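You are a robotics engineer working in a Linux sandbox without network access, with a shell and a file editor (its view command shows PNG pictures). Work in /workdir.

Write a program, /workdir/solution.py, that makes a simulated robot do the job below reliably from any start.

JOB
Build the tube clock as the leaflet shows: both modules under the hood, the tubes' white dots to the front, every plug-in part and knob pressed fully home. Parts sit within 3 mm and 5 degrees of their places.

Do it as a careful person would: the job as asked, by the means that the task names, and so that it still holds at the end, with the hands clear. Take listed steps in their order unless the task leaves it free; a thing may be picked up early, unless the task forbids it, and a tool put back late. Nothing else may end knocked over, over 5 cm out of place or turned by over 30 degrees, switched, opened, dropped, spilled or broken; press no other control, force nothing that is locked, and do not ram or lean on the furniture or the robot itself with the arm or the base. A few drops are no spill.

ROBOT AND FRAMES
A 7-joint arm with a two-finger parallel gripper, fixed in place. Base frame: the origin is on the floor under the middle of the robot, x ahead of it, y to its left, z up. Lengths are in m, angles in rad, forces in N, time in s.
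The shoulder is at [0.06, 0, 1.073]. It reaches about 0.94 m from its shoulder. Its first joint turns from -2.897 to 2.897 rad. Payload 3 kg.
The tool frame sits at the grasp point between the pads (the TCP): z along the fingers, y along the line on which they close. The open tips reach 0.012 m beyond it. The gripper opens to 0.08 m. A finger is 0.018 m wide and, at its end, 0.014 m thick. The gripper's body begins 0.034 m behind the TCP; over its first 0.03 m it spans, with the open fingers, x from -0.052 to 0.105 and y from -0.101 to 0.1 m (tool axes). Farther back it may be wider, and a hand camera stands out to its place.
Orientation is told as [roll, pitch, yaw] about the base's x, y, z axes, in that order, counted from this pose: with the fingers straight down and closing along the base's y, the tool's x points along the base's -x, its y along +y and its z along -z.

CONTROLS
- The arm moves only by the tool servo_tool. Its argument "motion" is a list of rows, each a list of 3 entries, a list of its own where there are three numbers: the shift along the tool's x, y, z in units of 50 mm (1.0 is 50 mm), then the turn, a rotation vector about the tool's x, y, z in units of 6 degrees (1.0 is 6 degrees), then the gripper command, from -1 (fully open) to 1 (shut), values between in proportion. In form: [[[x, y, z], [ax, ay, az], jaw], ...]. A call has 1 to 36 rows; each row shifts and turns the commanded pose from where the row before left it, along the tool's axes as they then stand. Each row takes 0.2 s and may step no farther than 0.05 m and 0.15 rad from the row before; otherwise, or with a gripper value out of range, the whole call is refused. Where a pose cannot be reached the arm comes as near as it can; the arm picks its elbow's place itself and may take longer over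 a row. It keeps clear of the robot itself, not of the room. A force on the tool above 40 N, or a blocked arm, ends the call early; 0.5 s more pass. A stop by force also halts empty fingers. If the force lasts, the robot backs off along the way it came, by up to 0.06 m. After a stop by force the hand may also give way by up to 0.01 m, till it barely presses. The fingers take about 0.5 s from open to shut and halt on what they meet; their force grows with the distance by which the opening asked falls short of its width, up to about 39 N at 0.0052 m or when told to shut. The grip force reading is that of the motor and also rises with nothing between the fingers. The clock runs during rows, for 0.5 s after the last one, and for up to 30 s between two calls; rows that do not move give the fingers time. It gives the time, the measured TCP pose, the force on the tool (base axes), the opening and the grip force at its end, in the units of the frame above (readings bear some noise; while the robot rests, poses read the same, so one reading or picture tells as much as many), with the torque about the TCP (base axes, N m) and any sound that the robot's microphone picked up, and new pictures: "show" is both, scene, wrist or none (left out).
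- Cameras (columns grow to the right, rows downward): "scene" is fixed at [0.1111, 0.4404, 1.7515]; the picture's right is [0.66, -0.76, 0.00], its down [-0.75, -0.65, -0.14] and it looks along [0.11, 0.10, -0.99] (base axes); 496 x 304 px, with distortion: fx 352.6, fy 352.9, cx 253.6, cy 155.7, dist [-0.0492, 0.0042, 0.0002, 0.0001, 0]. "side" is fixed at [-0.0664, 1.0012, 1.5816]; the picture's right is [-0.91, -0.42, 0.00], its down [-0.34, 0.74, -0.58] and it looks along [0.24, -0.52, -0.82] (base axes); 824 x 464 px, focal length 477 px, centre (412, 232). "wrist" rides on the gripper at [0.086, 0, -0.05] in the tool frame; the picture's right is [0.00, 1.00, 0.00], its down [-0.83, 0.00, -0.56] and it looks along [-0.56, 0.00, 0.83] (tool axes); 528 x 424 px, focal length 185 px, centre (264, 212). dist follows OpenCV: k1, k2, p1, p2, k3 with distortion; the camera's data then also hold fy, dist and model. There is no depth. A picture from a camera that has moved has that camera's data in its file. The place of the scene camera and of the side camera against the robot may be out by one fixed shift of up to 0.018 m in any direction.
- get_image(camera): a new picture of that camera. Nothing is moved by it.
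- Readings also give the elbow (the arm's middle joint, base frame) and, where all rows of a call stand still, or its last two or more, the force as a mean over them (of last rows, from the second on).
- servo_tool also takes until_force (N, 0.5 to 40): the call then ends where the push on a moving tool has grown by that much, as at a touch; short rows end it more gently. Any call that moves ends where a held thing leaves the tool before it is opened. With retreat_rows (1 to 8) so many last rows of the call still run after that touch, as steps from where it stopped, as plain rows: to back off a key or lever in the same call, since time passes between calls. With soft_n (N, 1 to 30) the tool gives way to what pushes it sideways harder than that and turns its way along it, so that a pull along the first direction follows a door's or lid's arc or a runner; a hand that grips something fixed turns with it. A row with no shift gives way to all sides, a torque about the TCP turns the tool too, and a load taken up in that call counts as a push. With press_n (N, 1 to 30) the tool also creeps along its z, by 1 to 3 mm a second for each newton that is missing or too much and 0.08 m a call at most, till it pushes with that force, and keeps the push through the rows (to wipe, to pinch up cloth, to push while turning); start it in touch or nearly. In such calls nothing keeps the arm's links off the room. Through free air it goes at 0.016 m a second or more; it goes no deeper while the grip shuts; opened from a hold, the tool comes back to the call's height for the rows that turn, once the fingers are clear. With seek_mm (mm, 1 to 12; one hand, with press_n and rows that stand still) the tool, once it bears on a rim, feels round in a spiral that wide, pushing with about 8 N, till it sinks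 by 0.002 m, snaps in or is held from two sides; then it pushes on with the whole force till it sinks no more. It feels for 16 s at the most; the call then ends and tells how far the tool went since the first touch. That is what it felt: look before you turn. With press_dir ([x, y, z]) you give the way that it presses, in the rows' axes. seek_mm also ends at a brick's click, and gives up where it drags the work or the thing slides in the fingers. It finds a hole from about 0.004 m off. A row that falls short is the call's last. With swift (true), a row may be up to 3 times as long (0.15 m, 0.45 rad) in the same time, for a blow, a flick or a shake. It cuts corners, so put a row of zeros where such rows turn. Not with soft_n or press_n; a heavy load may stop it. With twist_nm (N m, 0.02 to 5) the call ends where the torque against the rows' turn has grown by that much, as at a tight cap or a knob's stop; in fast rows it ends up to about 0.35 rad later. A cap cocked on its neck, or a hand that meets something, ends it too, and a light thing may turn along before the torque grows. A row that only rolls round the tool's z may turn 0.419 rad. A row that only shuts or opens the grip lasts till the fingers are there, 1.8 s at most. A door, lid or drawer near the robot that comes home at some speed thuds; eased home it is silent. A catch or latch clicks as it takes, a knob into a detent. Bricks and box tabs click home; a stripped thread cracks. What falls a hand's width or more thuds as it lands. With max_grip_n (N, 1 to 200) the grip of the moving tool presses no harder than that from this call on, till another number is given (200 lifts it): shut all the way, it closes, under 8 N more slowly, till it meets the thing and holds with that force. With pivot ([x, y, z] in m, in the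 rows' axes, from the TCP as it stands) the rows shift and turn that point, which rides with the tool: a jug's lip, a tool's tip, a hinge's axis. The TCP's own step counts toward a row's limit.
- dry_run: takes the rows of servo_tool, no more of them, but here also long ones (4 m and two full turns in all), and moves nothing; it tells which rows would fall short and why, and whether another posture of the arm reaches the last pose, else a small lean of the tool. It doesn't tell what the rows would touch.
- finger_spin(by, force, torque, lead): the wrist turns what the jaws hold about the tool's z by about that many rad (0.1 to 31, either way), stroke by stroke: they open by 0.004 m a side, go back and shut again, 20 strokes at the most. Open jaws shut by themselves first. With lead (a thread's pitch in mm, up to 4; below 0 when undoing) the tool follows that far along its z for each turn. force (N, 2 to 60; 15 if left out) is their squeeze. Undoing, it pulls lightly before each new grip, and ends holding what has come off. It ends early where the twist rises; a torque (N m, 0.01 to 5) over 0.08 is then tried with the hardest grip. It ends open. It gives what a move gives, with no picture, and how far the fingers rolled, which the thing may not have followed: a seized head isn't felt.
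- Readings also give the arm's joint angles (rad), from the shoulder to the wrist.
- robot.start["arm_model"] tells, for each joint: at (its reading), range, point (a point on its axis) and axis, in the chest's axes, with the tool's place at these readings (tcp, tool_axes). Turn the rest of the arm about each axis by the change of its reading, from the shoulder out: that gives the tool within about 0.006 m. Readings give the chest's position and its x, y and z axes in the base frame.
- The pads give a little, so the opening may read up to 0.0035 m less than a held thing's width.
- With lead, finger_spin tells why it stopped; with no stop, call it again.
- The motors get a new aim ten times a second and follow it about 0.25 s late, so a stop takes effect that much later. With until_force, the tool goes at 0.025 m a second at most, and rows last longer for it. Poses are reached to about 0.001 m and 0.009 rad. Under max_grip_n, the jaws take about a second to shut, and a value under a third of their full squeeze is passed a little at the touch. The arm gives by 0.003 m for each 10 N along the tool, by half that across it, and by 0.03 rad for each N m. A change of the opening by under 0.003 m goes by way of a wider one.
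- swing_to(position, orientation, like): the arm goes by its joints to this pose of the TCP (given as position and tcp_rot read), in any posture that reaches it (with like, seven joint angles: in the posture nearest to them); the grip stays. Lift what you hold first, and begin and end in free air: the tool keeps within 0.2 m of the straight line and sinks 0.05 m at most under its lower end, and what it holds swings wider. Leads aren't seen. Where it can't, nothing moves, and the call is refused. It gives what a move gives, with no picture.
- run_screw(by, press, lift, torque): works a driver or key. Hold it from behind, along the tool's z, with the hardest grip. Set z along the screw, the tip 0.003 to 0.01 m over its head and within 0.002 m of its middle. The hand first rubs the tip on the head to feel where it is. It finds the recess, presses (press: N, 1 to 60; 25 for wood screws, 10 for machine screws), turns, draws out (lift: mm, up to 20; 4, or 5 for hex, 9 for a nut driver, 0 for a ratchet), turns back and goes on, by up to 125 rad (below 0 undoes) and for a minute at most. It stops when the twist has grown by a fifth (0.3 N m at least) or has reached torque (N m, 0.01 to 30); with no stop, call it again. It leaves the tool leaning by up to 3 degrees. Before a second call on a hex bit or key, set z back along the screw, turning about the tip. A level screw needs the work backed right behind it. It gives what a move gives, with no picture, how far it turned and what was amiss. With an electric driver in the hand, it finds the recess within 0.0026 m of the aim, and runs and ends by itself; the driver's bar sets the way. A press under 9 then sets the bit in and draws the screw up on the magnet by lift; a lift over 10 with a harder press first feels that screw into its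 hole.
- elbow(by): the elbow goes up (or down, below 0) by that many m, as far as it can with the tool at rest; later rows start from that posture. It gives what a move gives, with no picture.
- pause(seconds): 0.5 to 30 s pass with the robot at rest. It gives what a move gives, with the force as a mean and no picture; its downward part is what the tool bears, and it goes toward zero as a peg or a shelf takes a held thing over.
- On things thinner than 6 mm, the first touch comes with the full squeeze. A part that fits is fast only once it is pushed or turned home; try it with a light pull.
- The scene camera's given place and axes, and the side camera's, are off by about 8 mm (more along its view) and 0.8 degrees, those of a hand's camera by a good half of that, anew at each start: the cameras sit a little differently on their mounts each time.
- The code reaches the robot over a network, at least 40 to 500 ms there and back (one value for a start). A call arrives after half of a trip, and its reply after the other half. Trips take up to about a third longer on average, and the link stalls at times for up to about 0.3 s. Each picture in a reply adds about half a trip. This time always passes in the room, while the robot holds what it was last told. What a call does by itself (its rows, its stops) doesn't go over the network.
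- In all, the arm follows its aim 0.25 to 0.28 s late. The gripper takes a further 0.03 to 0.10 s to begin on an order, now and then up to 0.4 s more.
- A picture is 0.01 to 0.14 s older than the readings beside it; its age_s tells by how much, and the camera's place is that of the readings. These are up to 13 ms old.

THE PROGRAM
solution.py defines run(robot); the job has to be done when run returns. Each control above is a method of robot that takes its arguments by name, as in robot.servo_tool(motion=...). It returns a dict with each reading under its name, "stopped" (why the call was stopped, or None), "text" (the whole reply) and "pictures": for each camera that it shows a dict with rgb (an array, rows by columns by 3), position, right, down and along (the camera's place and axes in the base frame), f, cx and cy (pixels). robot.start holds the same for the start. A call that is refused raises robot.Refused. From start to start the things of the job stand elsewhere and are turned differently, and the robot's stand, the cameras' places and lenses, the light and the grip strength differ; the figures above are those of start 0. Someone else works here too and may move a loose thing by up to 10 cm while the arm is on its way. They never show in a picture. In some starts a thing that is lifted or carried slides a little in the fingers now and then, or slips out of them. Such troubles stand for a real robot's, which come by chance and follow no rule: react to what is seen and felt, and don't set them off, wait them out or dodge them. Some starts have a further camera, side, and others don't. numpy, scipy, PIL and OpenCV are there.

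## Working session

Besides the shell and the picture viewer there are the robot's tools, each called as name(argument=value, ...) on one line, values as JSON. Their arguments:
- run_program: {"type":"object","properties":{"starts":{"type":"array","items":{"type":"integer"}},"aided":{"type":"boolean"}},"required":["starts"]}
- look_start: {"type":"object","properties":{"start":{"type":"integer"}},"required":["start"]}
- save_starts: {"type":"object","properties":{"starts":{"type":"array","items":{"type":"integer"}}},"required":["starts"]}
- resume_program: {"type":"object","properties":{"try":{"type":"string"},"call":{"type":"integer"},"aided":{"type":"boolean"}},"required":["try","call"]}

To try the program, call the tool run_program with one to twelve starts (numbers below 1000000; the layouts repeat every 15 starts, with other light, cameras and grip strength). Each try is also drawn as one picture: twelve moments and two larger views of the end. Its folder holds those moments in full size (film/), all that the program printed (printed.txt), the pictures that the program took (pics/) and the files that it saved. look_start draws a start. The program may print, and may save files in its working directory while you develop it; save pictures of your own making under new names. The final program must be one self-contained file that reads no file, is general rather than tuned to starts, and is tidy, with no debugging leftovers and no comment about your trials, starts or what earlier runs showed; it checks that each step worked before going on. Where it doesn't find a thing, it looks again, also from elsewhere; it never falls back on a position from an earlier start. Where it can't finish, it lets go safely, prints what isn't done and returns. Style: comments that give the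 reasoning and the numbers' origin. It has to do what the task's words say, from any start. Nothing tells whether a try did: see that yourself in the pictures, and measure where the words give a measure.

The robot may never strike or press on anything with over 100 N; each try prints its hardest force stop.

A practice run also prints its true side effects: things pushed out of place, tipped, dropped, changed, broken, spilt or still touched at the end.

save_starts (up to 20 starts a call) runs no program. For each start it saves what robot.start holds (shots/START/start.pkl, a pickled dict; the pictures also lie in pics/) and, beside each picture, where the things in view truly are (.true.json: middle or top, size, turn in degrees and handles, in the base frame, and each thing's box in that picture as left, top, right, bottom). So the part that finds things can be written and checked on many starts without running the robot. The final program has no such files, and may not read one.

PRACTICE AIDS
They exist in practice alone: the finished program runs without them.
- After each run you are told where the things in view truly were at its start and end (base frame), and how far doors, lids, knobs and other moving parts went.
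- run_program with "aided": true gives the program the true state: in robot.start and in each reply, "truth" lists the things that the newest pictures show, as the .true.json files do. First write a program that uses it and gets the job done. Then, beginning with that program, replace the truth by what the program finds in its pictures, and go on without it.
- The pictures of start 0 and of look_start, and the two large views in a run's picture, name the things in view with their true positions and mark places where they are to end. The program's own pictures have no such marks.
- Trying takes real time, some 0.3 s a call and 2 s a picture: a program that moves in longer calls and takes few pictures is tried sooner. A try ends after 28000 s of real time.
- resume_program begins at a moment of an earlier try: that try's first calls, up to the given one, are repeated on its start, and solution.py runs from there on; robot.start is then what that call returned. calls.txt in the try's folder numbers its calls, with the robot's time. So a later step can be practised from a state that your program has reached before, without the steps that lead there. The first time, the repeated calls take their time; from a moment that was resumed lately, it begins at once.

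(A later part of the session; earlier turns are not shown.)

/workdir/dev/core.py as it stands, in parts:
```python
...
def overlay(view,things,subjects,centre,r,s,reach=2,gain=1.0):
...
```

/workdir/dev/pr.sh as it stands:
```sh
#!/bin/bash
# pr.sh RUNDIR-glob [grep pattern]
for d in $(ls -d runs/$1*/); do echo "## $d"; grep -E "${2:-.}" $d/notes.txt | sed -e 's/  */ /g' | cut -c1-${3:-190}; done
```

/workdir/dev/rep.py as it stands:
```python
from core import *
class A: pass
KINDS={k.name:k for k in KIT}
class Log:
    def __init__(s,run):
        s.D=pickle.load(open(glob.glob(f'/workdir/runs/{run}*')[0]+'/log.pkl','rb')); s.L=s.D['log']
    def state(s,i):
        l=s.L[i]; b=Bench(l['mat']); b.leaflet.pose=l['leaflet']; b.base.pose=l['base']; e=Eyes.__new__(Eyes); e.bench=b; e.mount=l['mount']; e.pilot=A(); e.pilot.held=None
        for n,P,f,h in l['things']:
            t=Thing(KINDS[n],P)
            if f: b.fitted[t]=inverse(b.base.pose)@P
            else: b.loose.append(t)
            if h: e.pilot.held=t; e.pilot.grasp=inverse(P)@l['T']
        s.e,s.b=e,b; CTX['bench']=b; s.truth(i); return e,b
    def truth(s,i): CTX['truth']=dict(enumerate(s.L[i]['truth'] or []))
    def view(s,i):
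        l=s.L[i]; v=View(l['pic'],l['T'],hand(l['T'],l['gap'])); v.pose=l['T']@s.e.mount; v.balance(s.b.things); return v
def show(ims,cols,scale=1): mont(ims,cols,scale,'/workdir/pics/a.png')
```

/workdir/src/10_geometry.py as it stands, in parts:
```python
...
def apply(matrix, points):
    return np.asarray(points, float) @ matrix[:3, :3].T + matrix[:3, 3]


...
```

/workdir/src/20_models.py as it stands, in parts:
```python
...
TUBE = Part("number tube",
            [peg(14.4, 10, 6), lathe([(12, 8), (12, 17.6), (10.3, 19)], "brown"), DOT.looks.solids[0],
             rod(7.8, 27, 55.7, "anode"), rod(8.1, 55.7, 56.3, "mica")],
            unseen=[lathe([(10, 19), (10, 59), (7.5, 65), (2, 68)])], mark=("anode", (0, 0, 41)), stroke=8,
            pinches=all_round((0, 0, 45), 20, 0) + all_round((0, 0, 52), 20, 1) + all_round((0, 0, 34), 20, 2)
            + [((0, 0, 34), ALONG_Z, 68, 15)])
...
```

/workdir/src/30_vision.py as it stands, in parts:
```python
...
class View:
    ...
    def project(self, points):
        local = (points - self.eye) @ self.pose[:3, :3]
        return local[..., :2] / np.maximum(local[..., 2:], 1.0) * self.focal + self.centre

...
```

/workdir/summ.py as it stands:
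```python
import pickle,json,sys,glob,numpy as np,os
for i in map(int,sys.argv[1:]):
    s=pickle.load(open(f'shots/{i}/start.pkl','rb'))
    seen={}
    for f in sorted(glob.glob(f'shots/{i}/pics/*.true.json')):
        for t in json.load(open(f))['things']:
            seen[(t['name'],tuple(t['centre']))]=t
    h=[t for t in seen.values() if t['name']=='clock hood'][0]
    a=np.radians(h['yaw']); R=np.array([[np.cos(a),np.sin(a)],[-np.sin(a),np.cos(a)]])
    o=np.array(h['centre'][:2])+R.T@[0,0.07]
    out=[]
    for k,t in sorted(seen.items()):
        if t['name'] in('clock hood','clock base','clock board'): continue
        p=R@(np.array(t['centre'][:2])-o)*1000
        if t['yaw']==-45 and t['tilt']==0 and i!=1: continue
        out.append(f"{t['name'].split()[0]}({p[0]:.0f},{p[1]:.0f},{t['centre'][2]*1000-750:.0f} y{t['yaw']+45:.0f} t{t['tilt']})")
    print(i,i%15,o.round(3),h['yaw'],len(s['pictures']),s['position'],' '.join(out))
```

```bash
cd /workdir; dev/pr.sh 017_start0 "fine|found|plug|put right|carried|in hand|set down|SETB|HEARD|play|gripped" 175 | sed -n '14,200p' | cut -d/ -f2-
```

```text
80/30 found 0.45 0.89 <number (-300.2 69.9 1.9) t0.4 y-61.2 err(-0.48 -0.06 0.06) t0 y0>
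82/31 fine <number (-299.9 70.3 1.8) t0.0 y-0.8 err(-0.32 0.05 -0.04) t0 y0>
91/34 found 0.37 0.23 <number (300.3 -12.8 9.5) t88.1 y-17.2 err(0.5 11.7 -0.2) t93 y199>
101/37 found 0.54 0.67 <number (303.4 43.4 12.2) t93.2 y5.1 err(0.5 0.3 -0.6) t93 y199>
101/37 fine <number (303.4 43.4 12.2) t93.2 y5.1 err(0.5 0.3 -0.6) t93 y199>
108/40 found 0.35 0.71 <colon (-388 -61 -9.5) t0.3 y143.5 err(0.2 -0.2 0.6) t0 y25>
108/40 fine <colon (-387.8 -60.9 -9.5) t0.0 y142.5 err(0.2 -0.2 0.7) t0 y25>
108/40 plug <blue (225 -85.2 2.3) t0.0 y0.1 err(0 0.3 1) t0 y0> [cost 2.1 tcp(0 5 24) tilt 0 (y90 t0 o40 r9) -> (-111.9 60 25) t0 (y90 t0 o40 r10)]
117/41 gripped 23.30 24 (-0.11 -0.08 -0.2) (-0.3 -0.6 0 0 -0.1 0)
122/42 carried <blue (-112 60 89.2) t0.2 y-0.1 err(-0.49 0.15 0.07) t0 y0> 23.30
122/42 in hand 0.73 0.38 (-0.1 -0.1 -0.8 -0.3 2.7 0.1)
122/42 in hand 0.58 0.35 (1.1 -0.3 -1.7 0 6.5 0)
133/43 plug <purple (-224.9 -85.2 2.3) t0.0 y0.3 err(0.46 -0.4 0.45) t0 y0> [cost 2.7 tcp(0 4 25.5) tilt 0 (y75 t0 o41 r9) -> (112.2 59.4 25) t0 (y75 t0 o41 r9)]
141/44 gripped 22.20 25 (0.13 -0.13 0.15) (1.6 -0.5 0.2 0 0.2 0.2)
145/45 carried <purple (110.8 60.1 90.3) t0.3 y0.0 err(-0.5 -0.6 -0.5) t1 y0> 22.20
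145/45 in hand 0.53 0.56 (0 0.2 -0.3 -0.1 0.7 0.1)
145/45 in hand 0.56 0.61 (-2.4 0.3 1.1 0 1.3 0.2)
157/46 plug <hood (0 -69.9 0) t0.0 y-0.0 err(-0.18 0.03 0.19) t0 y0> [cost 0.2 tcp(0 0 24) tilt 0 (y90 t0 o74 r20) -> (-0.8 59.7 22) t0 (y90 t0 o74 r12)]
163/47 gripped 57.60 58 (-0.06 0.05 0.21) (-0.24 0.03 0.34 0.11 0 0.04)
167/48 carried <hood (-0.5 59.1 102.2) t0.1 y0.4 err(0.03 0.3 -0.39) t0 y0> 57.60
167/48 in hand 0.92 0.70 (0.4 0.03 -0.46 -0.26 -0.15 -0.05)
167/48 in hand 0.05 0.76 (-13.1 0.1 -7.7 0.1 -36.9 0)
178/49 plug <colon (-387.8 -60.9 -9.5) t0.0 y142.5 err(0.2 -0.2 0.7) t0 y25> [cost 2.5 tcp(0 0 42) tilt 15 (y38 t15 o29 r20) -> (0.3 60.4 46) t0 (y75 t15 o29 r19)]
185/50 gripped 11.20 13 (-0.01 -0.04 0.11) (-0.09 -0.19 0.12 -0.09 -0.01 -0.35)
189/51 carried <colon (-0.1 59.8 95.7) t0.2 y179.7 err(0.1 -0.4 -0.9) t0 y62> 11.20
189/51 in hand 0.59 0.31 (-0.01 -0.08 0.2 -0.03 0.04 0.01)
189/51 in hand 0.70 0.41 (-3.7 0.1 3.4 -0.1 0.1 0)
277/51 play 24.98
283/52 plug <number (-299.9 70.3 1.8) t0.0 y-0.8 err(-0.32 0.05 -0.04) t0 y0> [cost 2.7 tcp(0 0 45) tilt 15 (y-1 t15 o36 r9) -> (-71.9 60.2 46) t0 (y-0 t15 o36 r18)]
292/53 gripped 18.20 20 (-0.04 -0.09 0.08) (0.11 0.24 -0.27 0.31 -0.07 0.3)
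296/54 carried <number (-72.3 60.1 96) t0.6 y0.1 err(-0.13 0.14 -0.13) t0 y1> 18.20
296/54 in hand 0.73 0.02 (-0.02 0.06 0.06 0.32 -0.28 -0.38)
296/54 in hand 0.62 0.04 (1.2 0.1 -0.8 0.5 -3.3 -0.4)
307/55 plug <number (-230 70.1 1.8) t0.0 y0.1 err(0.31 -0.1 -0.04) t0 y0> [cost 0.0 tcp(0 0 45) tilt 0 (y60 t0 o36 r12) -> (71.9 60 46) t0 (y60 t0 o36 r18)]
317/56 gripped 18.20 20 (-0.02 -0.05 0.25) (0.25 0.2 -0.34 -0.11 0 -0.01)
323/57 carried <number (71.3 60 95.8) t0.3 y0.1 err(-0.8 0.6 0) t0 y0> 18.20
323/57 in hand 0.67 0.48 (0 0.3 0.1 0.2 -1.5 0)
323/57 in hand 0.56 0.51 (-0.8 0.2 1.5 0.4 -3.7 0)
334/58 plug <number (229.9 70 1.9) t0.0 y0.4 err(-0.1 -0.8 0.1) t0 y0> [cost 0.0 tcp(0 0 45) tilt 0 (y75 t0 o36 r20) -> (-34.2 60.1 46) t0 (y75 t0 o36 r8)]
339/59 gripped 18.20 20 (0.13 -0.03 0.02) (-0.01 -0.01 0.39 0 -0.11 -0.06)
345/60 carried <number (-33.8 60 126.5) t0.2 y0.1 err(0 0.38 0.31) t0 y-1> 18.20
345/60 in hand 0.75 0.31 (0 0.2 -0.6 0.1 -1.5 0)
345/60 in hand 0.34 0.34 (-1.1 0.2 -0.6 -0.3 5.9 0)
356/61 plug <number (303.4 43.4 12.2) t93.2 y5.1 err(-0.2 1 -0.6) t93 y199> None
356/61 put right <number (303.4 43.4 12.2) t93.2 y5.1 err(-0.2 1 -0.6) t93 y199> [cost 40.8 tcp(-7.1 7.1 34) tilt 90 (y92 t5 o76 r2) -> (-119.9 -76 12.1) t90 (y90 t15 o80 
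362/62 gripped 66.60 68 (0.36 -0.43 0.14) (0.03 0.11 -0.05 0.34 0.14 -0.12)
368/63 carried <number (-119.8 -76.1 107.5) t89.9 y-0.0 err(-0.38 -0.19 0.48) t90 y1> 66.60
368/63 in hand 0.86 0.16 (0 0 -1.4 0.2 0.1 -0.1)
368/63 in hand 0.73 0.26 (-6.8 -1 6.2 -0.2 12.2 0.2)
373/63 set down (0.1 0.7 -0.9 0 0 0.2) (-0.1 -0.7 0.5)
381/66 found 0.49 0.65 <number (-120 -77.3 12.2) t91.7 y-0.9 err(0.37 -0.34 0.25) t93 y-17>
381/66 fine <number (-120 -77.3 12.2) t91.7 y2.1 err(0.21 -0.34 0.26) t93 y-17>
381/66 plug <number (-120 -77.3 12.2) t91.7 y2.1 err(0.21 -0.34 0.26) t93 y-17> None
381/66 put right <number (-120 -77.3 12.2) t91.7 y2.1 err(0.21 -0.34 0.26) t93 y-17> [cost 9.1 tcp(-5 5 59.1) tilt 45 (y-180 t47 o36 r20) -> (-119.9 -110.1 0) t0 (y90 t45 
392/67 gripped 17.60 20 (0.02 0.02 0.17) (-0.7 -0.1 0.3 0.2 0.4 -0.3)
400/68 carried <number (-119.9 -110.1 94.7) t0.6 y-134.9 err(0.44 0.35 -0.17) t1 y-10> 17.60
400/68 in hand 0.54 0.07 (0 -0.02 -0.34 -0.03 -0.07 0.01)
400/68 in hand 0.63 0.13 (-11.6 0.1 13.7 -0.1 -2.4 0.1)
405/68 set down (2.2 -1 2.1 -0.1 0 -0.2) (0.8 -0.3 0.8)
414/71 found 0.54 0.88 <number (-100.9 -108.9 0.2) t0.3 y77.5 err(0.12 0.05 0.33) t0 y-10>
414/71 fine <number (-101 -108.7 0.3) t0.0 y-9.0 err(-0.04 -0.03 0.41) t0 y-10>
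414/71 plug <number (-101 -108.7 0.3) t0.0 y-9.0 err(-0.04 -0.03 0.41) t0 y-10> None
414/71 put right <number (-101 -108.7 0.3) t0.0 y-9.0 err(-0.04 -0.03 0.41) t0 y-10> [cost 0.0 tcp(0 0 45) tilt 0 (y171 t0 o36 r20) -> (-119.9 -110 0) t0 (y90 t0 o36 r20)]
420/72 gripped 18.20 20 (-0.1 0.11 0.33) (0.15 0.21 -0.09 0.11 0 -0.02)
424/73 carried <number (-120.4 -109.8 95.2) t0.1 y-89.9 err(-0.48 0.16 -0.31) t0 y-91> 18.20
424/73 in hand 0.86 0.50 (0 0.2 0.5 0.2 -1.1 0)
424/73 in hand 0.61 0.51 (-0.9 0.1 0.8 0.2 1.8 0)
428/73 set down (0.38 0.16 0.06 0.32 0.03 0.03) (-0.1 0 1)
436/76 found 0.49 0.87 <number (-118.4 -110.1 0.4) t0.2 y145.6 err(0.2 -0.4 0.6) t0 y-91>
436/76 fine <number (-118.5 -110 0.4) t0.0 y-95.2 err(0 -0.4 0.5) t0 y-91>
436/76 plug <number (-118.5 -110 0.4) t0.0 y-95.2 err(0 -0.4 0.5) t0 y-91> None
436/76 put right <number (-118.5 -110 0.4) t0.0 y-95.2 err(0 -0.4 0.5) t0 y-91> [cost 0.0 tcp(0 0 45) tilt 0 (y85 t0 o36 r20) -> (-119.9 -110 0) t0 (y90 t0 o36 r20)] False
444/77 gripped 18.20 20 (-0.02 -0.13 0.16) (-0.6 0.1 -0.2 0.2 0 0)
448/78 carried <number (-118.7 -109.6 94.8) t0.3 y-89.6 err(-0.3 0.2 -0.9) t0 y-85> 18.20
448/78 in hand 0.83 0.50 (0 0 0.3 0.4 -1.2 0)
448/78 in hand 0.72 0.54 (-1.6 0 1.6 0.3 0.6 0)
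452/78 set down (0.36 -0.15 -0.08 0.07 -0.13 0.08) (0.3 -0.3 0.1)
460/81 found 0.51 0.87 <number (-118.9 -110 0.6) t0.2 y143.6 err(0.4 0.5 0.7) t0 y-86>
460/81 fine <number (-119 -109.9 0.6) t0.0 y-92.4 err(0.2 0.4 0.7) t0 y-86>
460/81 plug <number (-119 -109.9 0.6) t0.0 y-92.4 err(0.2 0.4 0.7) t0 y-86> None
460/81 put right <number (-119 -109.9 0.6) t0.0 y-92.4 err(0.2 0.4 0.7) t0 y-86> [cost 0.0 tcp(0 0 45) tilt 0 (y88 t0 o36 r20) -> (-119.9 -110 0) t0 (y90 t0 o36 r20)] Fal
468/82 gripped 18.10 20 (0.06 0.17 0.12) (-0.33 -0.03 -0.28 0 0.17 0.1)
472/83 carried <number (-118.6 -109.9 94.6) t0.3 y-90.1 err(-0.2 0.3 -0.7) t1 y-83> 18.10
472/83 in hand 0.82 0.51 (0 0.2 0.6 0.2 -1.3 0)
472/83 in hand 0.71 0.53 (-2.3 0.2 2.5 -0.1 0.9 0)
477/83 set down (0.4 0.5 -0.1 0 0.1 -0.4) (-0.1 -0.4 0.6)
485/86 found 0.50 0.86 <number (-118.7 -110.7 0.3) t0.3 y148.7 err(-0.17 0.45 0.45) t0 y-83>
485/86 fine <number (-118.9 -110.6 0.3) t0.0 y-82.2 err(-0.4 0.32 0.49) t0 y-83>
485/86 plug <number (-118.9 -110.6 0.3) t0.0 y-82.2 err(-0.4 0.32 0.49) t0 y-83> None
485/86 put right <number (-118.9 -110.6 0.3) t0.0 y-82.2 err(-0.4 0.32 0.49) t0 y-83> [cost 0.0 tcp(0 0 45) tilt 0 (y98 t0 o36 r20) -> (-119.9 -110 0) t0 (y90 t0 o36 r20)
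493/87 gripped 18.20 20 (-0.03 0.05 0.04) (-0.2 -0.5 -0.6 0.4 0.1 0.1)
497/88 carried <number (-119.7 -110.2 94) t0.1 y-90.0 err(0.2 -0.8 -0.2) t1 y-90> 18.10
497/88 in hand 0.80 0.51 (0 0.3 0.1 -0.2 -1.2 0)
497/88 in hand 0.73 0.53 (-1.8 0.3 1.6 -0.5 0.3 0)
502/88 set down (-0.1 0.14 -0.05 0.2 0 -0.16) (0.5 -0.9 1)
510/91 found 0.51 0.87 <number (-119.6 -110.2 0.3) t0.1 y143.2 err(-0.08 0.1 0.49) t0 y-90>
510/91 fine <number (-119.5 -110.3 0.4) t0.0 y-96.5 err(-0.3 0 0.5) t0 y-90>
510/91 plug <number (-119.5 -110.3 0.4) t0.0 y-96.5 err(-0.3 0 0.5) t0 y-90> None
510/91 put right <number (-119.5 -110.3 0.4) t0.0 y-96.5 err(-0.3 0 0.5) t0 y-90> [cost 0.0 tcp(0 0 45) tilt 0 (y84 t0 o36 r20) -> (-119.9 -110 0) t0 (y90 t0 o36 r20)] Fa
518/92 gripped 18.10 20 (-0.01 0.11 0.08) (-0.29 0.24 -0.2 -0.11 0 0.04)
522/93 carried <number (-119.5 -109.9 94.6) t0.0 y-90.3 err(-0.2 -0.3 -0.7) t0 y-84> 18.10
522/93 in hand 0.82 0.50 (0 0.1 0.2 0.2 -1.3 0)
522/93 in hand 0.71 0.51 (-1.9 0.2 1.7 0 0.7 0)
527/93 set down (-0.7 -0.4 -0.1 0.2 -0.2 -0.3) (-0.1 -0.3 1.3)
535/96 found 0.51 0.87 <number (-120 -109.6 0.3) t0.2 y151.1 err(0.09 0.13 0.48) t0 y-84>
535/96 fine <number (-120 -109.5 0.4) t0.0 y-89.1 err(-0.1 0.1 0.5) t0 y-84>
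535/96 plug <number (-120 -109.5 0.4) t0.0 y-89.1 err(-0.1 0.1 0.5) t0 y-84> None
535/96 put right <number (-120 -109.5 0.4) t0.0 y-89.1 err(-0.1 0.1 0.5) t0 y-84> [cost 0.0 tcp(0 0 45) tilt 0 (y91 t0 o36 r20) -> (-119.9 -110 0) t0 (y90 t0 o36 r20)] Fa
543/97 gripped 18.10 20 (0.13 -0.03 -0.16) (0.8 -0.2 -0.2 -0.1 0.2 0.1)
547/98 carried <number (-119.1 -109.5 94.8) t0.4 y-89.9 err(1.3 -0.7 0.1) t0 y-84> 18.10
547/98 in hand 0.81 0.50 (0 0.2 -0.7 0.3 -2.3 0)
547/98 in hand 0.74 0.53 (-2.5 0.2 1.1 0 -0.2 0)
552/98 set down (0.3 0.1 -0.9 0.2 0.1 -0.1) (0.1 -0.3 0)
560/101 found 0.51 0.88 <number (-119.8 -110.2 0.3) t0.1 y146.1 err(-0.47 0.23 0.43) t0 y-84>
560/101 fine <number (-119.9 -110.1 0.3) t0.0 y-88.3 err(-0.7 0.1 0.4) t0 y-84>
560/101 plug <number (-119.9 -110.1 0.3) t0.0 y-88.3 err(-0.7 0.1 0.4) t0 y-84> None
560/101 put right <number (-119.9 -110.1 0.3) t0.0 y-88.3 err(-0.7 0.1 0.4) t0 y-84> [cost 0.0 tcp(0 0 45) tilt 0 (y92 t0 o36 r20) -> (-119.9 -110 0) t0 (y90 t0 o36 r20)]
568/102 gripped 18.30 20 (-0.23 0.06 0.22) (-0.21 -0.4 0.03 0 0 -0.11)
572/103 carried <number (-119.8 -109.6 95.7) t0.1 y-90.1 err(-0.5 -0.7 -0.8) t1 y-86> 18.30
572/103 in hand 0.89 0.51 (0 0.2 0.4 0 -1.2 0)
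572/103 in hand 0.75 0.52 (-1.5 0.2 1.5 -0.2 0.5 0)
577/103 set down (-0.24 0.21 0.21 -0.14 -0.19 -0.4) (-0.3 0 1.8)
585/106 found 0.50 0.87 <number (-119.4 -110.6 0.2) t0.2 y147.8 err(-0.14 -0.15 0.36) t0 y-85>
585/106 fine <number (-119.6 -110.5 0.2) t0.0 y-89.4 err(-0.36 -0.26 0.39) t0 y-85>
585/106 plug <number (-119.6 -110.5 0.2) t0.0 y-89.4 err(-0.36 -0.26 0.39) t0 y-85> None
585/106 put right <number (-119.6 -110.5 0.2) t0.0 y-89.4 err(-0.36 -0.26 0.39) t0 y-85> [cost 0.0 tcp(0 0 45) tilt 0 (y91 t0 o36 r20) -> (-119.9 -110 0) t0 (y90 t0 o36 r
593/107 gripped 18.40 20 (-0.04 -0.19 -0.07) (0.7 0.8 0.1 0 0 0)
597/108 carried <number (-121.2 -110 95) t0.0 y-89.9 err(-0.6 -0.2 -0.2) t1 y-86> 18.40
597/108 in hand 0.85 0.54 (0 -0.1 0.3 0.7 -0.9 0)
597/108 in hand 0.67 0.58 (-5 0 4.6 0.4 4 -0.1)
601/108 set down (-0.03 -0.02 0.26 0.04 0.08 0.29) (0.5 0 1.3)
609/111 found 0.50 0.88 <number (-118.9 -110.2 0.1) t0.1 y145.7 err(0.5 0.3 0.2) t0 y-86>
609/111 fine <number (-118.9 -110 0.1) t0.0 y-90.7 err(0.34 0.22 0.22) t0 y-86>
```

```bash
cd /workdir && dev/pr.sh 017_start0 "detail" 175 | cut -d/ -f2- | tr '\n' ';' | cut -c1-1200; echo; cd dev; cat > v1.py <<'E'
from rep import *
L=Log('017_start0'); ims=[]
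for i in (68,69,70,73,74,75):
    e,b=L.state(71 if i<72 else 76); v=L.view(i); t=[t for t in b.loose if t.kind is TUBE][0]
    ims.append(overlay(v,b.things,[],t.middle,(24,46),4,gain=1.2))
for i in (26,27,28,29,30,19):
    e,b=L.state(40); v=L.view(i); t=min([t for t in b.things if t.kind is TUBE],key=lambda t:np.linalg.norm(v.project(t.middle)-v.centre))
    ims.append(overlay(v,b.things,[],t.middle,(24,46),4,gain=1.2))
show(ims,6,.9)
E
OMP_NUM_THREADS=1 python3 v1.py
```

```text
017_start0/;43/16 detail 0.00 -7.27 0.00;50/19 detail 0.00 -7.62 0.00;59/22 detail 4.61 -14.34 10.89;63/23 detail 6.24 -11.03 11.09;70/26 detail 5.20 -17.32 11.97;72/27 detail 4.54 -10.18 11.17;80/30 detail 5.67 -15.80 13.26;82/31 detail 5.81 -10.54 11.15;101/37 detail 0.00 -6.64 0.00;381/66 detail 0.00 -7.52 0.00;414/71 detail 1.13 -6.26 8.57;436/76 detail 0.98 -6.53 7.94;460/81 detail 0.19 -6.76 7.80;485/86 detail 0.72 -6.74 8.97;510/91 detail 1.30 -6.58 8.03;535/96 detail 1.37 -6.56 7.51;560/101 detail 1.21 -6.62 9.35;585/106 detail 0.71 -6.36 7.52;609/111 detail 1.10 -6.48 7.72;
```

View /workdir/pics/a.png

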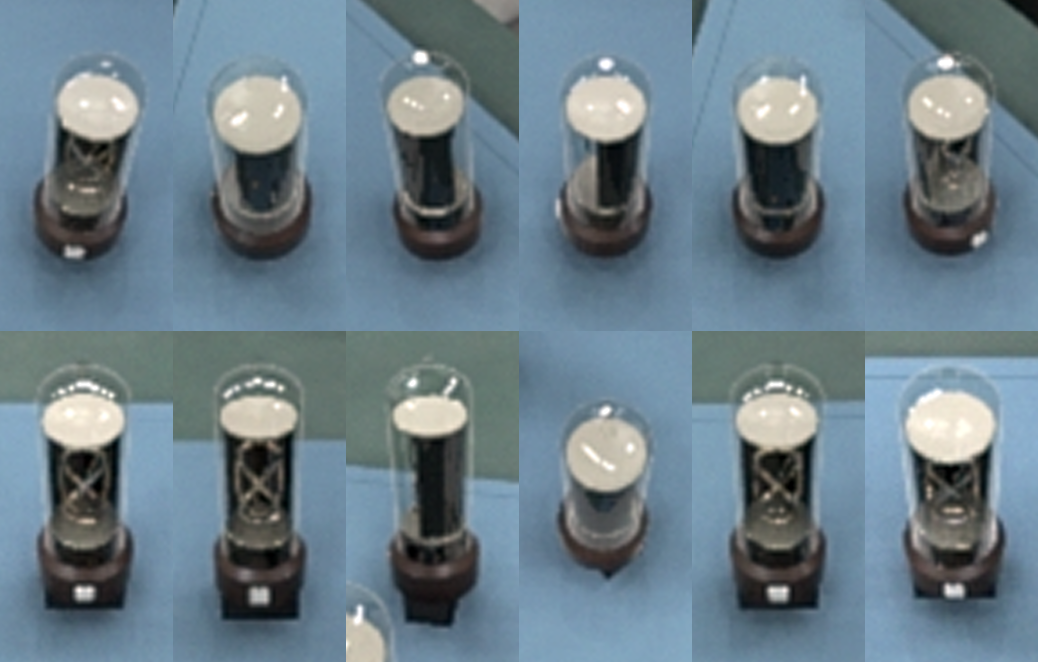

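```bash
cd /workdir && dev/pr.sh 017_start4 "fine|plug|put right|carried|set down|SETB|HEARD|play|STOP|confirm purple|home|pressed" 200 | cut -d/ -f2- | awk '/pressed/{n++; if(n>3 && n<9999){last=$0; next}} {if(last){print last; last=""}; n=0; print}' | cut -c1-200 | head -70
```

```text
017_start4/
23/10 fine <blue (213.2 -72.4 2) t29.5 y92.6 err(0.7 0.1 0.4) t30 y92>
30/13 fine <purple (-218.2 -57.7 1.9) t30.8 y51.4 err(0.28 -0.15 -0.26) t30 y52>
38/16 fine <knob (254 0.1 0.4) t0.0 y1.1 err(0.6 0.2 -0.3) t0 y40>
46/19 fine <knob (-300 -19.7 0.3) t0.0 y91.5 err(-0.42 -0.02 -0.44) t0 y0>
64/26 fine <number (-300.2 69.8 2.1) t0.0 y-0.2 err(0.1 -0.4 -0.6) t0 y0>
72/30 fine <number (-230.2 70.1 2) t0.0 y0.5 err(-0.7 -0.1 -0.7) t0 y0>
112/45 fine <colon (-259 17.1 0.4) t0.0 y-123.4 err(-0.47 0.09 -0.28) t0 y53>
112/45 plug <blue (213.2 -72.4 2) t29.5 y92.6 err(0.7 0.1 0.4) t30 y92> None
112/45 put right <blue (213.2 -72.4 2) t29.5 y92.6 err(0.7 0.1 0.4) t30 y92> [cost 7.6 tcp(0 2.4 20.8) tilt 15 (y93 t15 o42 r2) -> (225 -85 2) t0 (y0 t15 o42 r10)] True
125/47 carried <blue (224.7 -85.4 95.8) t0.2 y-0.1 err(0.6 0.4 0.3) t1 y0> 25.00
131/47 pressed (-0.23 0.36 -0.23 0.27 0.1 -0.04) (-1.2 -1.6 9) (-0.09 0.01 -0.05) [] None
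132/47 home 6 (-0.19 0.43 -0.34 0.27 0.16 -0.04) (-0.3 -0.7 5.9) (-0.06 0 -0.01) []
136/48 plug <blue (224.7 -85.3 2) t0.0 y-0.1 err(-0.39 -0.38 -0.17) t0 y0> [cost 2.2 tcp(0 5 24) tilt 0 (y90 t0 o40 r9) -> (-111.9 60 25) t0 (y90 t0 o40 r10)]
147/50 carried <blue (-112.4 59.8 89.7) t0.4 y0.1 err(-0.2 0.2 1.4) t1 y0> 23.20
153/50 pressed (0.4 -0.5 -5.4 0.2 0 -0.1) (0.3 -2.1 8) (-0.04 0.01 0.03) [] None
154/50 STOP stopped in row 6: it sank and bears again, or is held from t wo sides; the commanded pose is now the measured one
154/50 pressed (0.7 -0.4 -2.5 0.1 0.1 0.4) (0.4 -0.5 7.5) (-0.02 -0.01 -0.01) ['snap'] stopped in row 6: it sank and bears again, or is held from t
155/50 home 20 (0.7 -0.3 -2.1 0.6 0 0.3) (-1.5 -2.3 17.3) (-0.12 0.01 -0.01) ['snap']
159/51 plug <purple (-218.2 -57.7 1.9) t30.8 y51.4 err(0.28 -0.15 -0.26) t30 y52> None
159/51 put right <purple (-218.2 -57.7 1.9) t30.8 y51.4 err(0.28 -0.15 -0.26) t30 y52> [cost 9.4 tcp(0 3 16.7) tilt 30 (y51 t1 o42 r2) -> (-225 -85 2) t0 (y0 t30 o42 r10)] True
162/52 confirm purple module 0.47 (-0.18 0.25 0.15 0 0.09 -0.14)
171/53 carried <purple (-224.9 -84.4 112.3) t0.3 y0.2 err(-0.3 0.2 -2.8) t3 y0> 25.10
174/53 pressed (0.5 0.3 0.9 -0.4 -0.1 0.1) (-0.5 -0.5 9.6) (0.08 0.03 -0.01) [] None
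175/53 home 6 (0.7 0.2 0.6 -0.2 -0.1 0) (-0.4 0.8 6.3) (0.07 0.05 0.02) []
179/54 confirm purple module 0.03 (0.31 -0.12 0 0 0 0.15)
179/54 SETBACK the purple module does not sit right
200/64 fine <purple (-223.9 -95.3 0.6) t0.0 y-0.1 err(0 0.1 -0.16) t0 y0>
208/67 fine <number (216 61.4 5.6) t57.8 y78.4 err(0.4 0 -0.9) t59 y200>
236/76 fine <number (289.6 124.1 12.8) t92.8 y76.0 err(0.7 -0.1 -0.5) t93 y76>
236/76 plug <purple (-223.9 -95.3 0.6) t0.0 y-0.1 err(0 0.1 -0.16) t0 y0> [cost 3.6 tcp(0 4 25.5) tilt 0 (y75 t0 o41 r6) -> (112 60 25) t0 (y75 t0 o41 r9)]
241/77 confirm purple module 0.70 (0.06 -0.18 0 0 0 0.11)
248/78 carried <purple (112.4 60.1 89.9) t0.0 y-0.1 err(-0.3 0.1 0.9) t3 y1> 23.00
252/78 pressed (0.9 -0.4 -4.6 0.1 -0.2 0.1) (0.1 -2.2 7.8) (-0.03 -0.02 -0.01) [] None
253/78 home 20 (1.2 -0.1 -1.1 0.4 -0.3 0) (-0.9 -2.1 16.9) (0.02 0.03 0.03) ['snap']
257/79 confirm purple module 0.76 (0.5 -0.5 0 0 0 0.6)
257/79 plug <hood (-0.1 -70 0.1) t0.0 y-0.0 err(0.4 0 -0.6) t0 y0> None
257/79 put right <number (216 61.4 5.6) t57.8 y78.4 err(0.4 0 -0.9) t59 y200> [cost 11.2 tcp(2.2 -8.4 57) tilt 60 (y-94 t3 o36 r9) -> (320 -73.1 0) t0 (y30 t60 o36 r19)] False
271/81 carried <number (319.6 -72.5 95.5) t0.2 y-164.9 err(-0.7 -0.5 -0.8) t2 y-48> 17.60
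276/81 set down (-0.4 -0.5 -0.6 -0.2 0.1 -0.3) (0.1 0.2 0.8)
285/84 fine <number (319.5 -72.2 0.4) t0.0 y-49.3 err(-0.43 -0.12 -0.33) t0 y-48>
285/84 plug <hood (-0.1 -70 0.1) t0.0 y-0.0 err(0.4 0 -0.6) t0 y0> [cost 0.3 tcp(0 0 24) tilt 0 (y90 t0 o74 r20) -> (-1.3 59.7 22) t0 (y90 t0 o74 r12)]
297/86 carried <hood (-0.8 59.2 101.7) t0.3 y-0.0 err(-0.9 0.1 2) t0 y0> 57.60
300/86 pressed (0.22 0.3 -0.07 0.29 0.44 0.06) (-1.3 -1.5 7.5) (0.05 0.29 -0.04) [] None
301/86 home 6 (0.3 0.4 -0.1 0.3 0.6 0.1) (-1 0.1 5.4) (0.17 0.3 0.01) []
305/87 plug <colon (-259 17.1 0.4) t0.0 y-123.4 err(-0.47 0.09 -0.28) t0 y53> [cost 2.9 tcp(0 0 42) tilt 0 (y117 t0 o29 r3) -> (-0.2 60.2 46) t0 (y60 t0 o29 r20)]
317/89 carried <colon (0.3 59.8 96.2) t0.4 y-179.9 err(-0.2 -0.3 -15.5) t1 y4> 11.00
323/89 pressed (-0.2 -0.3 -7.3 0.2 -0.1 -0.1) (-0.3 0.5 9.1) (0 0 0) [] None
329/89 pressed (-0.2 0.3 -6.8 1.5 -0.2 -14.8) (-0.6 -0.2 9) (-0.06 0.01 -0.01) [] None
335/89 pressed (-0.6 -1.4 -6.7 -1 -0.2 15.1) (-0.2 -0.1 9.1) (-0.06 0.02 -0.02) [] None
341/89 pressed (-0.3 2 -6 3.1 -0.4 -29.6) (-1.4 0.4 9.1) (-0.03 0.05 -0.01) [] None
347/89 pressed (-0.2 -3 -5.5 -2.5 -0.3 30.1) (-0.2 0.9 8.8) (-0.03 0.03 -0.01) [] None
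353/89 pressed (-0.1 1.7 -4.7 4.3 -0.1 -44.7) (-1.7 -0.4 8.8) (-0.04 -0.01 0.02) [] None
354/89 home 20 (-7.1 9 2.4 4.6 -0.3 -44.9) (-5.6 2 15.2) (-0.07 -0.04 0) []
355/89 home 26 (-11.6 13.2 35.6 4.5 -0.2 -44.9) (-4 1.9 9.9) (-0.05 -0.07 0) []
355/89 SETBACK the colon lamp does not snap home
372/96 put right <colon (240.9 -84.7 148) t5.1 y100.2 err(-17.4 -0.6 20.8) t81 y-32> [cost 0.0 tcp(0 0 42) tilt 0 held -> (-120 -110 0) t0 (y90 t0 o29 r20)] False
374/97 carried <colon (-121.2 -110.1 78.6) t5.1 y-149.7 err(-17.1 -0.2 21.2) t82 y78> 11.00
374/97 SETBACK the colon lamp does not show in the hand as it should
390/104 put right <colon (279.4 -89.1 148.1) t5.2 y125.0 err(-17.3 0.5 19.8) t79 y-11> [cost 0.0 tcp(0 0 42) tilt 0 held -> (-120 -110 0) t0 (y90 t0 o29 r20)] False
392/105 carried <colon (-121.3 -109.8 79.1) t5.1 y-149.9 err(-17.2 -0.6 19.7) t79 y74> 10.90
392/105 SETBACK the colon lamp does not show in the hand as it should
407/112 put right <colon (207.8 -64.4 147.4) t5.1 y75.3 err(-16.7 -0.3 18.4) t76 y-64> [cost 0.0 tcp(0 0 42) tilt 0 held -> (-120 -110 0) t0 (y90 t0 o29 r20)] False
409/113 carried <colon (-122.5 -109.2 78.6) t5.3 y-149.7 err(-16.7 0.2 18.3) t76 y70> 10.90
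414/113 set down (1.7 -0.8 5.7 0.1 -0.6 0) (0.1 0.4 -0.8)
422/116 fine <colon (-96.7 -109.9 8.3) t91.7 y93.7 err(-0.01 0.32 -0.3) t93 y95>
422/116 plug <colon (-96.7 -109.9 8.3) t91.7 y93.7 err(-0.01 0.32 -0.3) t93 y95> None
422/116 put right <colon (-96.7 -109.9 8.3) t91.7 y93.7 err(-0.01 0.32 -0.3) t93 y95> [cost 22.8 tcp(8.7 -5 42) tilt 90 (y-90 t5 o29 r20) -> (-149 -110 8) t90 (y90 t0 o29 r20)] False
440/118 carried <colon (-148.8 -109.6 103.8) t89.8 y-90.8 err(-0.5 0.3 0.9) t91 y-89> 10.70
445/118 set down (-0.3 -0.4 0.5 0.3 0 0.3) (-0.1 0 -0.5)
```

```bash
cd /workdir && dev/pr.sh 017_start8 "seed|found|fine" 200 | cut -d/ -f2- | head -30; python3 summ.py 8 | cut -c1-200
```

```text
017_start8/
15/7 seed blue module (228 -76 19) 0.51 0.63
25/10 found 0.66 0.73 <blue (227.1 -62.6 1.6) t30.3 y-104.9 err(-0.5 0.4 0.2) t30 y-104>
25/10 fine <blue (227.1 -62.6 1.6) t30.3 y-104.9 err(-0.5 0.4 0.2) t30 y-104>
25/10 seed purple module (-236 -64 19) 0.37 0.47
35/13 found 0.51 0.67 <purple (-245.7 -59.2 1.3) t29.4 y-38.2 err(-0.2 0.4 -0.5) t30 y-38>
35/13 fine <purple (-245.7 -59.2 1.3) t29.4 y-38.2 err(-0.2 0.4 -0.5) t30 y-38>
35/13 seed knob (264 -20 5) 0.62 0.71
44/16 found 0.68 0.94 <knob (269.9 -19.8 0.2) t0.5 y109.2 err(-0.24 0.07 -0.36) t0 y0>
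44/16 fine <knob (270 -19.9 0.2) t0.0 y109.1 err(-0.17 0.08 -0.36) t0 y0>
44/16 seed knob (-300 -12 5) 0.46 0.62
50/19 found 0.69 0.90 <knob (-306.2 -12.8 0) t0.3 y-1.8 err(-0.8 -0.1 -0.6) t0 y9>
50/19 fine <knob (-306.2 -12.7 -0.1) t0.0 y-0.9 err(-0.8 -0.1 -0.6) t0 y9>
50/19 seed number tube (-300 112 12) 0.54 0.55
58/22 found 0.20 0.28 <number (-300.1 152.8 11.8) t89.0 y-172.9 err(-0.1 -10.6 1) t93 y-9>
58/22 seed number tube (300 76 19) 0.51 0.55
66/25 found 0.39 0.84 <number (300.1 69.8 2.1) t0.4 y13.9 err(0.1 -0.7 -0.4) t0 y0>
70/26 fine <number (299.9 70 2) t0.0 y-0.5 err(0 -0.6 -0.5) t0 y0>
70/26 seed number tube (232 72 19) 0.46 0.55
78/29 found 0.41 0.85 <number (230.2 70 1.9) t0.2 y164.3 err(0.1 0.3 -0.6) t0 y0>
82/30 fine <number (230 70 1.7) t0.0 y-0.7 err(0.1 0 -0.8) t0 y0>
82/30 seed number tube (-192 4 12) 0.44 0.55
88/33 found -0.22 0.22 <number (-150.9 19.7 7.5) t83.9 y-69.1 err(47.1 -62.4 -25.5) t0 y0>
88/33 seed number tube (-300 132 5) 0.38 0.55
100/36 found 0.37 0.70 <number (-299.5 94.8 13.5) t94.3 y-1.3 err(0.4 -0.9 -0.5) t93 y-9>
100/36 fine <number (-299.5 94.8 13.5) t94.3 y-10.3 err(0.5 -0.9 -0.5) t93 y-9>
100/36 seed number tube (-228 68 33) 0.38 0.45
106/39 found 0.35 0.87 <number (-229.9 70.3 2.1) t0.1 y153.1 err(-0.13 0.32 -0.42) t0 y0>
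110/40 fine <number (-230.1 70.2 1.8) t0.0 y-0.3 err(-0.4 0 -0.7) t0 y0>
110/40 seed colon lamp (-192 4 12) 0.21 0.36
8 8 [0.212 0.523] -45.0 3 [0.0781, 0.5074, 1.0461] blue(233,-65,10 y-104 t30) brass(-305,-13,8 y9 t0) colon(-194,3,29 y186 t0) number(-298,129,11 y-9 t93) purple(-243,-57,10 y-38 t30)
```

```bash
cd /workdir && dev/pr.sh 017_start4 "carried|in hand|touch 0|gripped|END" 200 | cut -d/ -f2- | cut -c1-120 | head -52 | tail -44; cd dev; cat > v1.py <<'E'
from rep import *
L=Log('017_start4'); ims=[]
for i in (46,52,77,88,96,104):
    e,b=L.state(i); v=L.view(i); t=e.pilot.held
    ims.append(overlay(v,b.things,[t],apply(v.tool,(0,0,15)),(55,75),2.4,gain=1.2))
show(ims,3,1)
E
OMP_NUM_THREADS=1 python3 v1.py
```

```text
147/50 in hand 0.46 0.48 (-0.1 0.1 -1 -0.5 1.4 0.4)
147/50 in hand 0.61 0.43 (0.4 0 -1.4 -0.1 5.9 0.1)
152/50 touch 0 (-0.8 -0.5 -7.9 0.1 0.1 -0.2)
167/52 gripped 25.10 26 (0.25 0.12 -0.17) (-0.06 0.3 0.38 0.32 0.41 -0.19)
171/53 carried <purple (-224.9 -84.4 112.3) t0.3 y0.2 err(-0.3 0.2 -2.8) t3 y0> 25.10
171/53 in hand 0.23 -0.16 (0 0.08 -0.01 0.06 0.06 -0.05)
171/53 in hand 0.52 0.08 (-7.2 0 9.1 -0.1 1.7 0.1)
173/53 touch 0 (0.4 0.2 0.6 0 0 -0.1)
244/77 gripped 23.30 25 (0 0.27 0.22) (-0.24 0.21 -0.06 0 0.11 -0.14)
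248/78 carried <purple (112.4 60.1 89.9) t0.0 y-0.1 err(-0.3 0.1 0.9) t3 y1> 23.00
248/78 in hand 0.52 0.55 (0 0.3 -0.9 -0.2 0.6 0.1)
248/78 in hand 0.47 0.58 (-3 0.7 1 -0.1 0.6 0.4)
251/78 touch 0 (-0.1 -0.2 -8 -0.3 -0.1 0)
265/80 gripped 17.70 20 (0.1 -0.08 -0.08) (0.2 -0.3 0.8 -0.2 0.1 0)
271/81 carried <number (319.6 -72.5 95.5) t0.2 y-164.9 err(-0.7 -0.5 -0.8) t2 y-48> 17.60
271/81 in hand 1.08 0.30 (0 0.3 0.8 0 2 0)
271/81 in hand 0.67 0.38 (-3.5 0.2 3.1 0 2.3 0)
293/85 gripped 57.60 58 (0 -0.21 -0.13) (-0.4 -0.3 1 -0.1 0 0)
297/86 carried <hood (-0.8 59.2 101.7) t0.3 y-0.0 err(-0.9 0.1 2) t0 y0> 57.60
297/86 in hand 0.88 0.67 (0.9 0.4 -1.3 0.4 0.2 -0.1)
297/86 in hand 0.00 0.70 (-2.6 0 -9.4 0 -41.8 0)
299/86 touch 0 (0.08 0.02 -0.17 0.17 -0.08 0)
313/88 gripped 11.30 13 (-0.12 -0.02 0.13) (-0.5 0.1 0.1 -0.2 0.1 0)
317/89 carried <colon (0.3 59.8 96.2) t0.4 y-179.9 err(-0.2 -0.3 -15.5) t1 y4> 11.00
317/89 in hand 0.20 -0.21 (0 0.1 1.2 0 0 0)
317/89 in hand 0.38 0.39 (-1.4 -0.2 16.9 -0.1 -5.1 0)
322/89 touch 0 (0.7 0.2 -7.7 0 -0.2 -0.1)
374/97 carried <colon (-121.2 -110.1 78.6) t5.1 y-149.7 err(-17.1 -0.2 21.2) t82 y78> 11.00
374/97 in hand 0.21 0.29 (0 0 1.5 0.1 0.2 0)
374/97 in hand 0.18 0.43 (31.9 0 -15 0.3 -13.3 0.1)
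392/105 carried <colon (-121.3 -109.8 79.1) t5.1 y-149.9 err(-17.2 -0.6 19.7) t79 y74> 10.90
392/105 in hand 0.18 0.27 (0 0 3.2 0 0.3 0)
392/105 in hand 0.21 0.42 (32.5 0 -15.5 -0.2 -11.5 0)
409/113 carried <colon (-122.5 -109.2 78.6) t5.3 y-149.7 err(-16.7 0.2 18.3) t76 y70> 10.90
409/113 in hand 0.08 0.05 (0 0.01 -0.05 -0.02 0 0)
409/113 in hand 0.37 0.44 (6.7 0.5 -17.7 0.2 22.3 0)
433/117 gripped 10.70 13 (-0.04 -0.13 -0.27) (-0.21 0.19 0.3 0.41 -0.18 -0.44)
440/118 carried <colon (-148.8 -109.6 103.8) t89.8 y-90.8 err(-0.5 0.3 0.9) t91 y-89> 10.70
440/118 in hand 0.57 0.27 (0 0.24 -0.09 0 -0.04 0.03)
440/118 in hand 0.45 0.40 (-14.9 0 7 0 -7.6 -0.1)
461/122 gripped 10.60 13 (-0.32 -0.05 0.07) (-0.28 -0.19 -0.18 0.1 0.03 0.18)
465/123 carried <colon (-148.6 -110.3 103.5) t89.9 y90.3 err(-0.3 0.6 0.2) t93 y-87> 10.60
465/123 in hand 0.61 0.32 (0 0.1 0 0 -0.6 0)
465/123 in hand 0.53 0.33 (0.1 0.2 0.1 0 -1.3 0.2)
```

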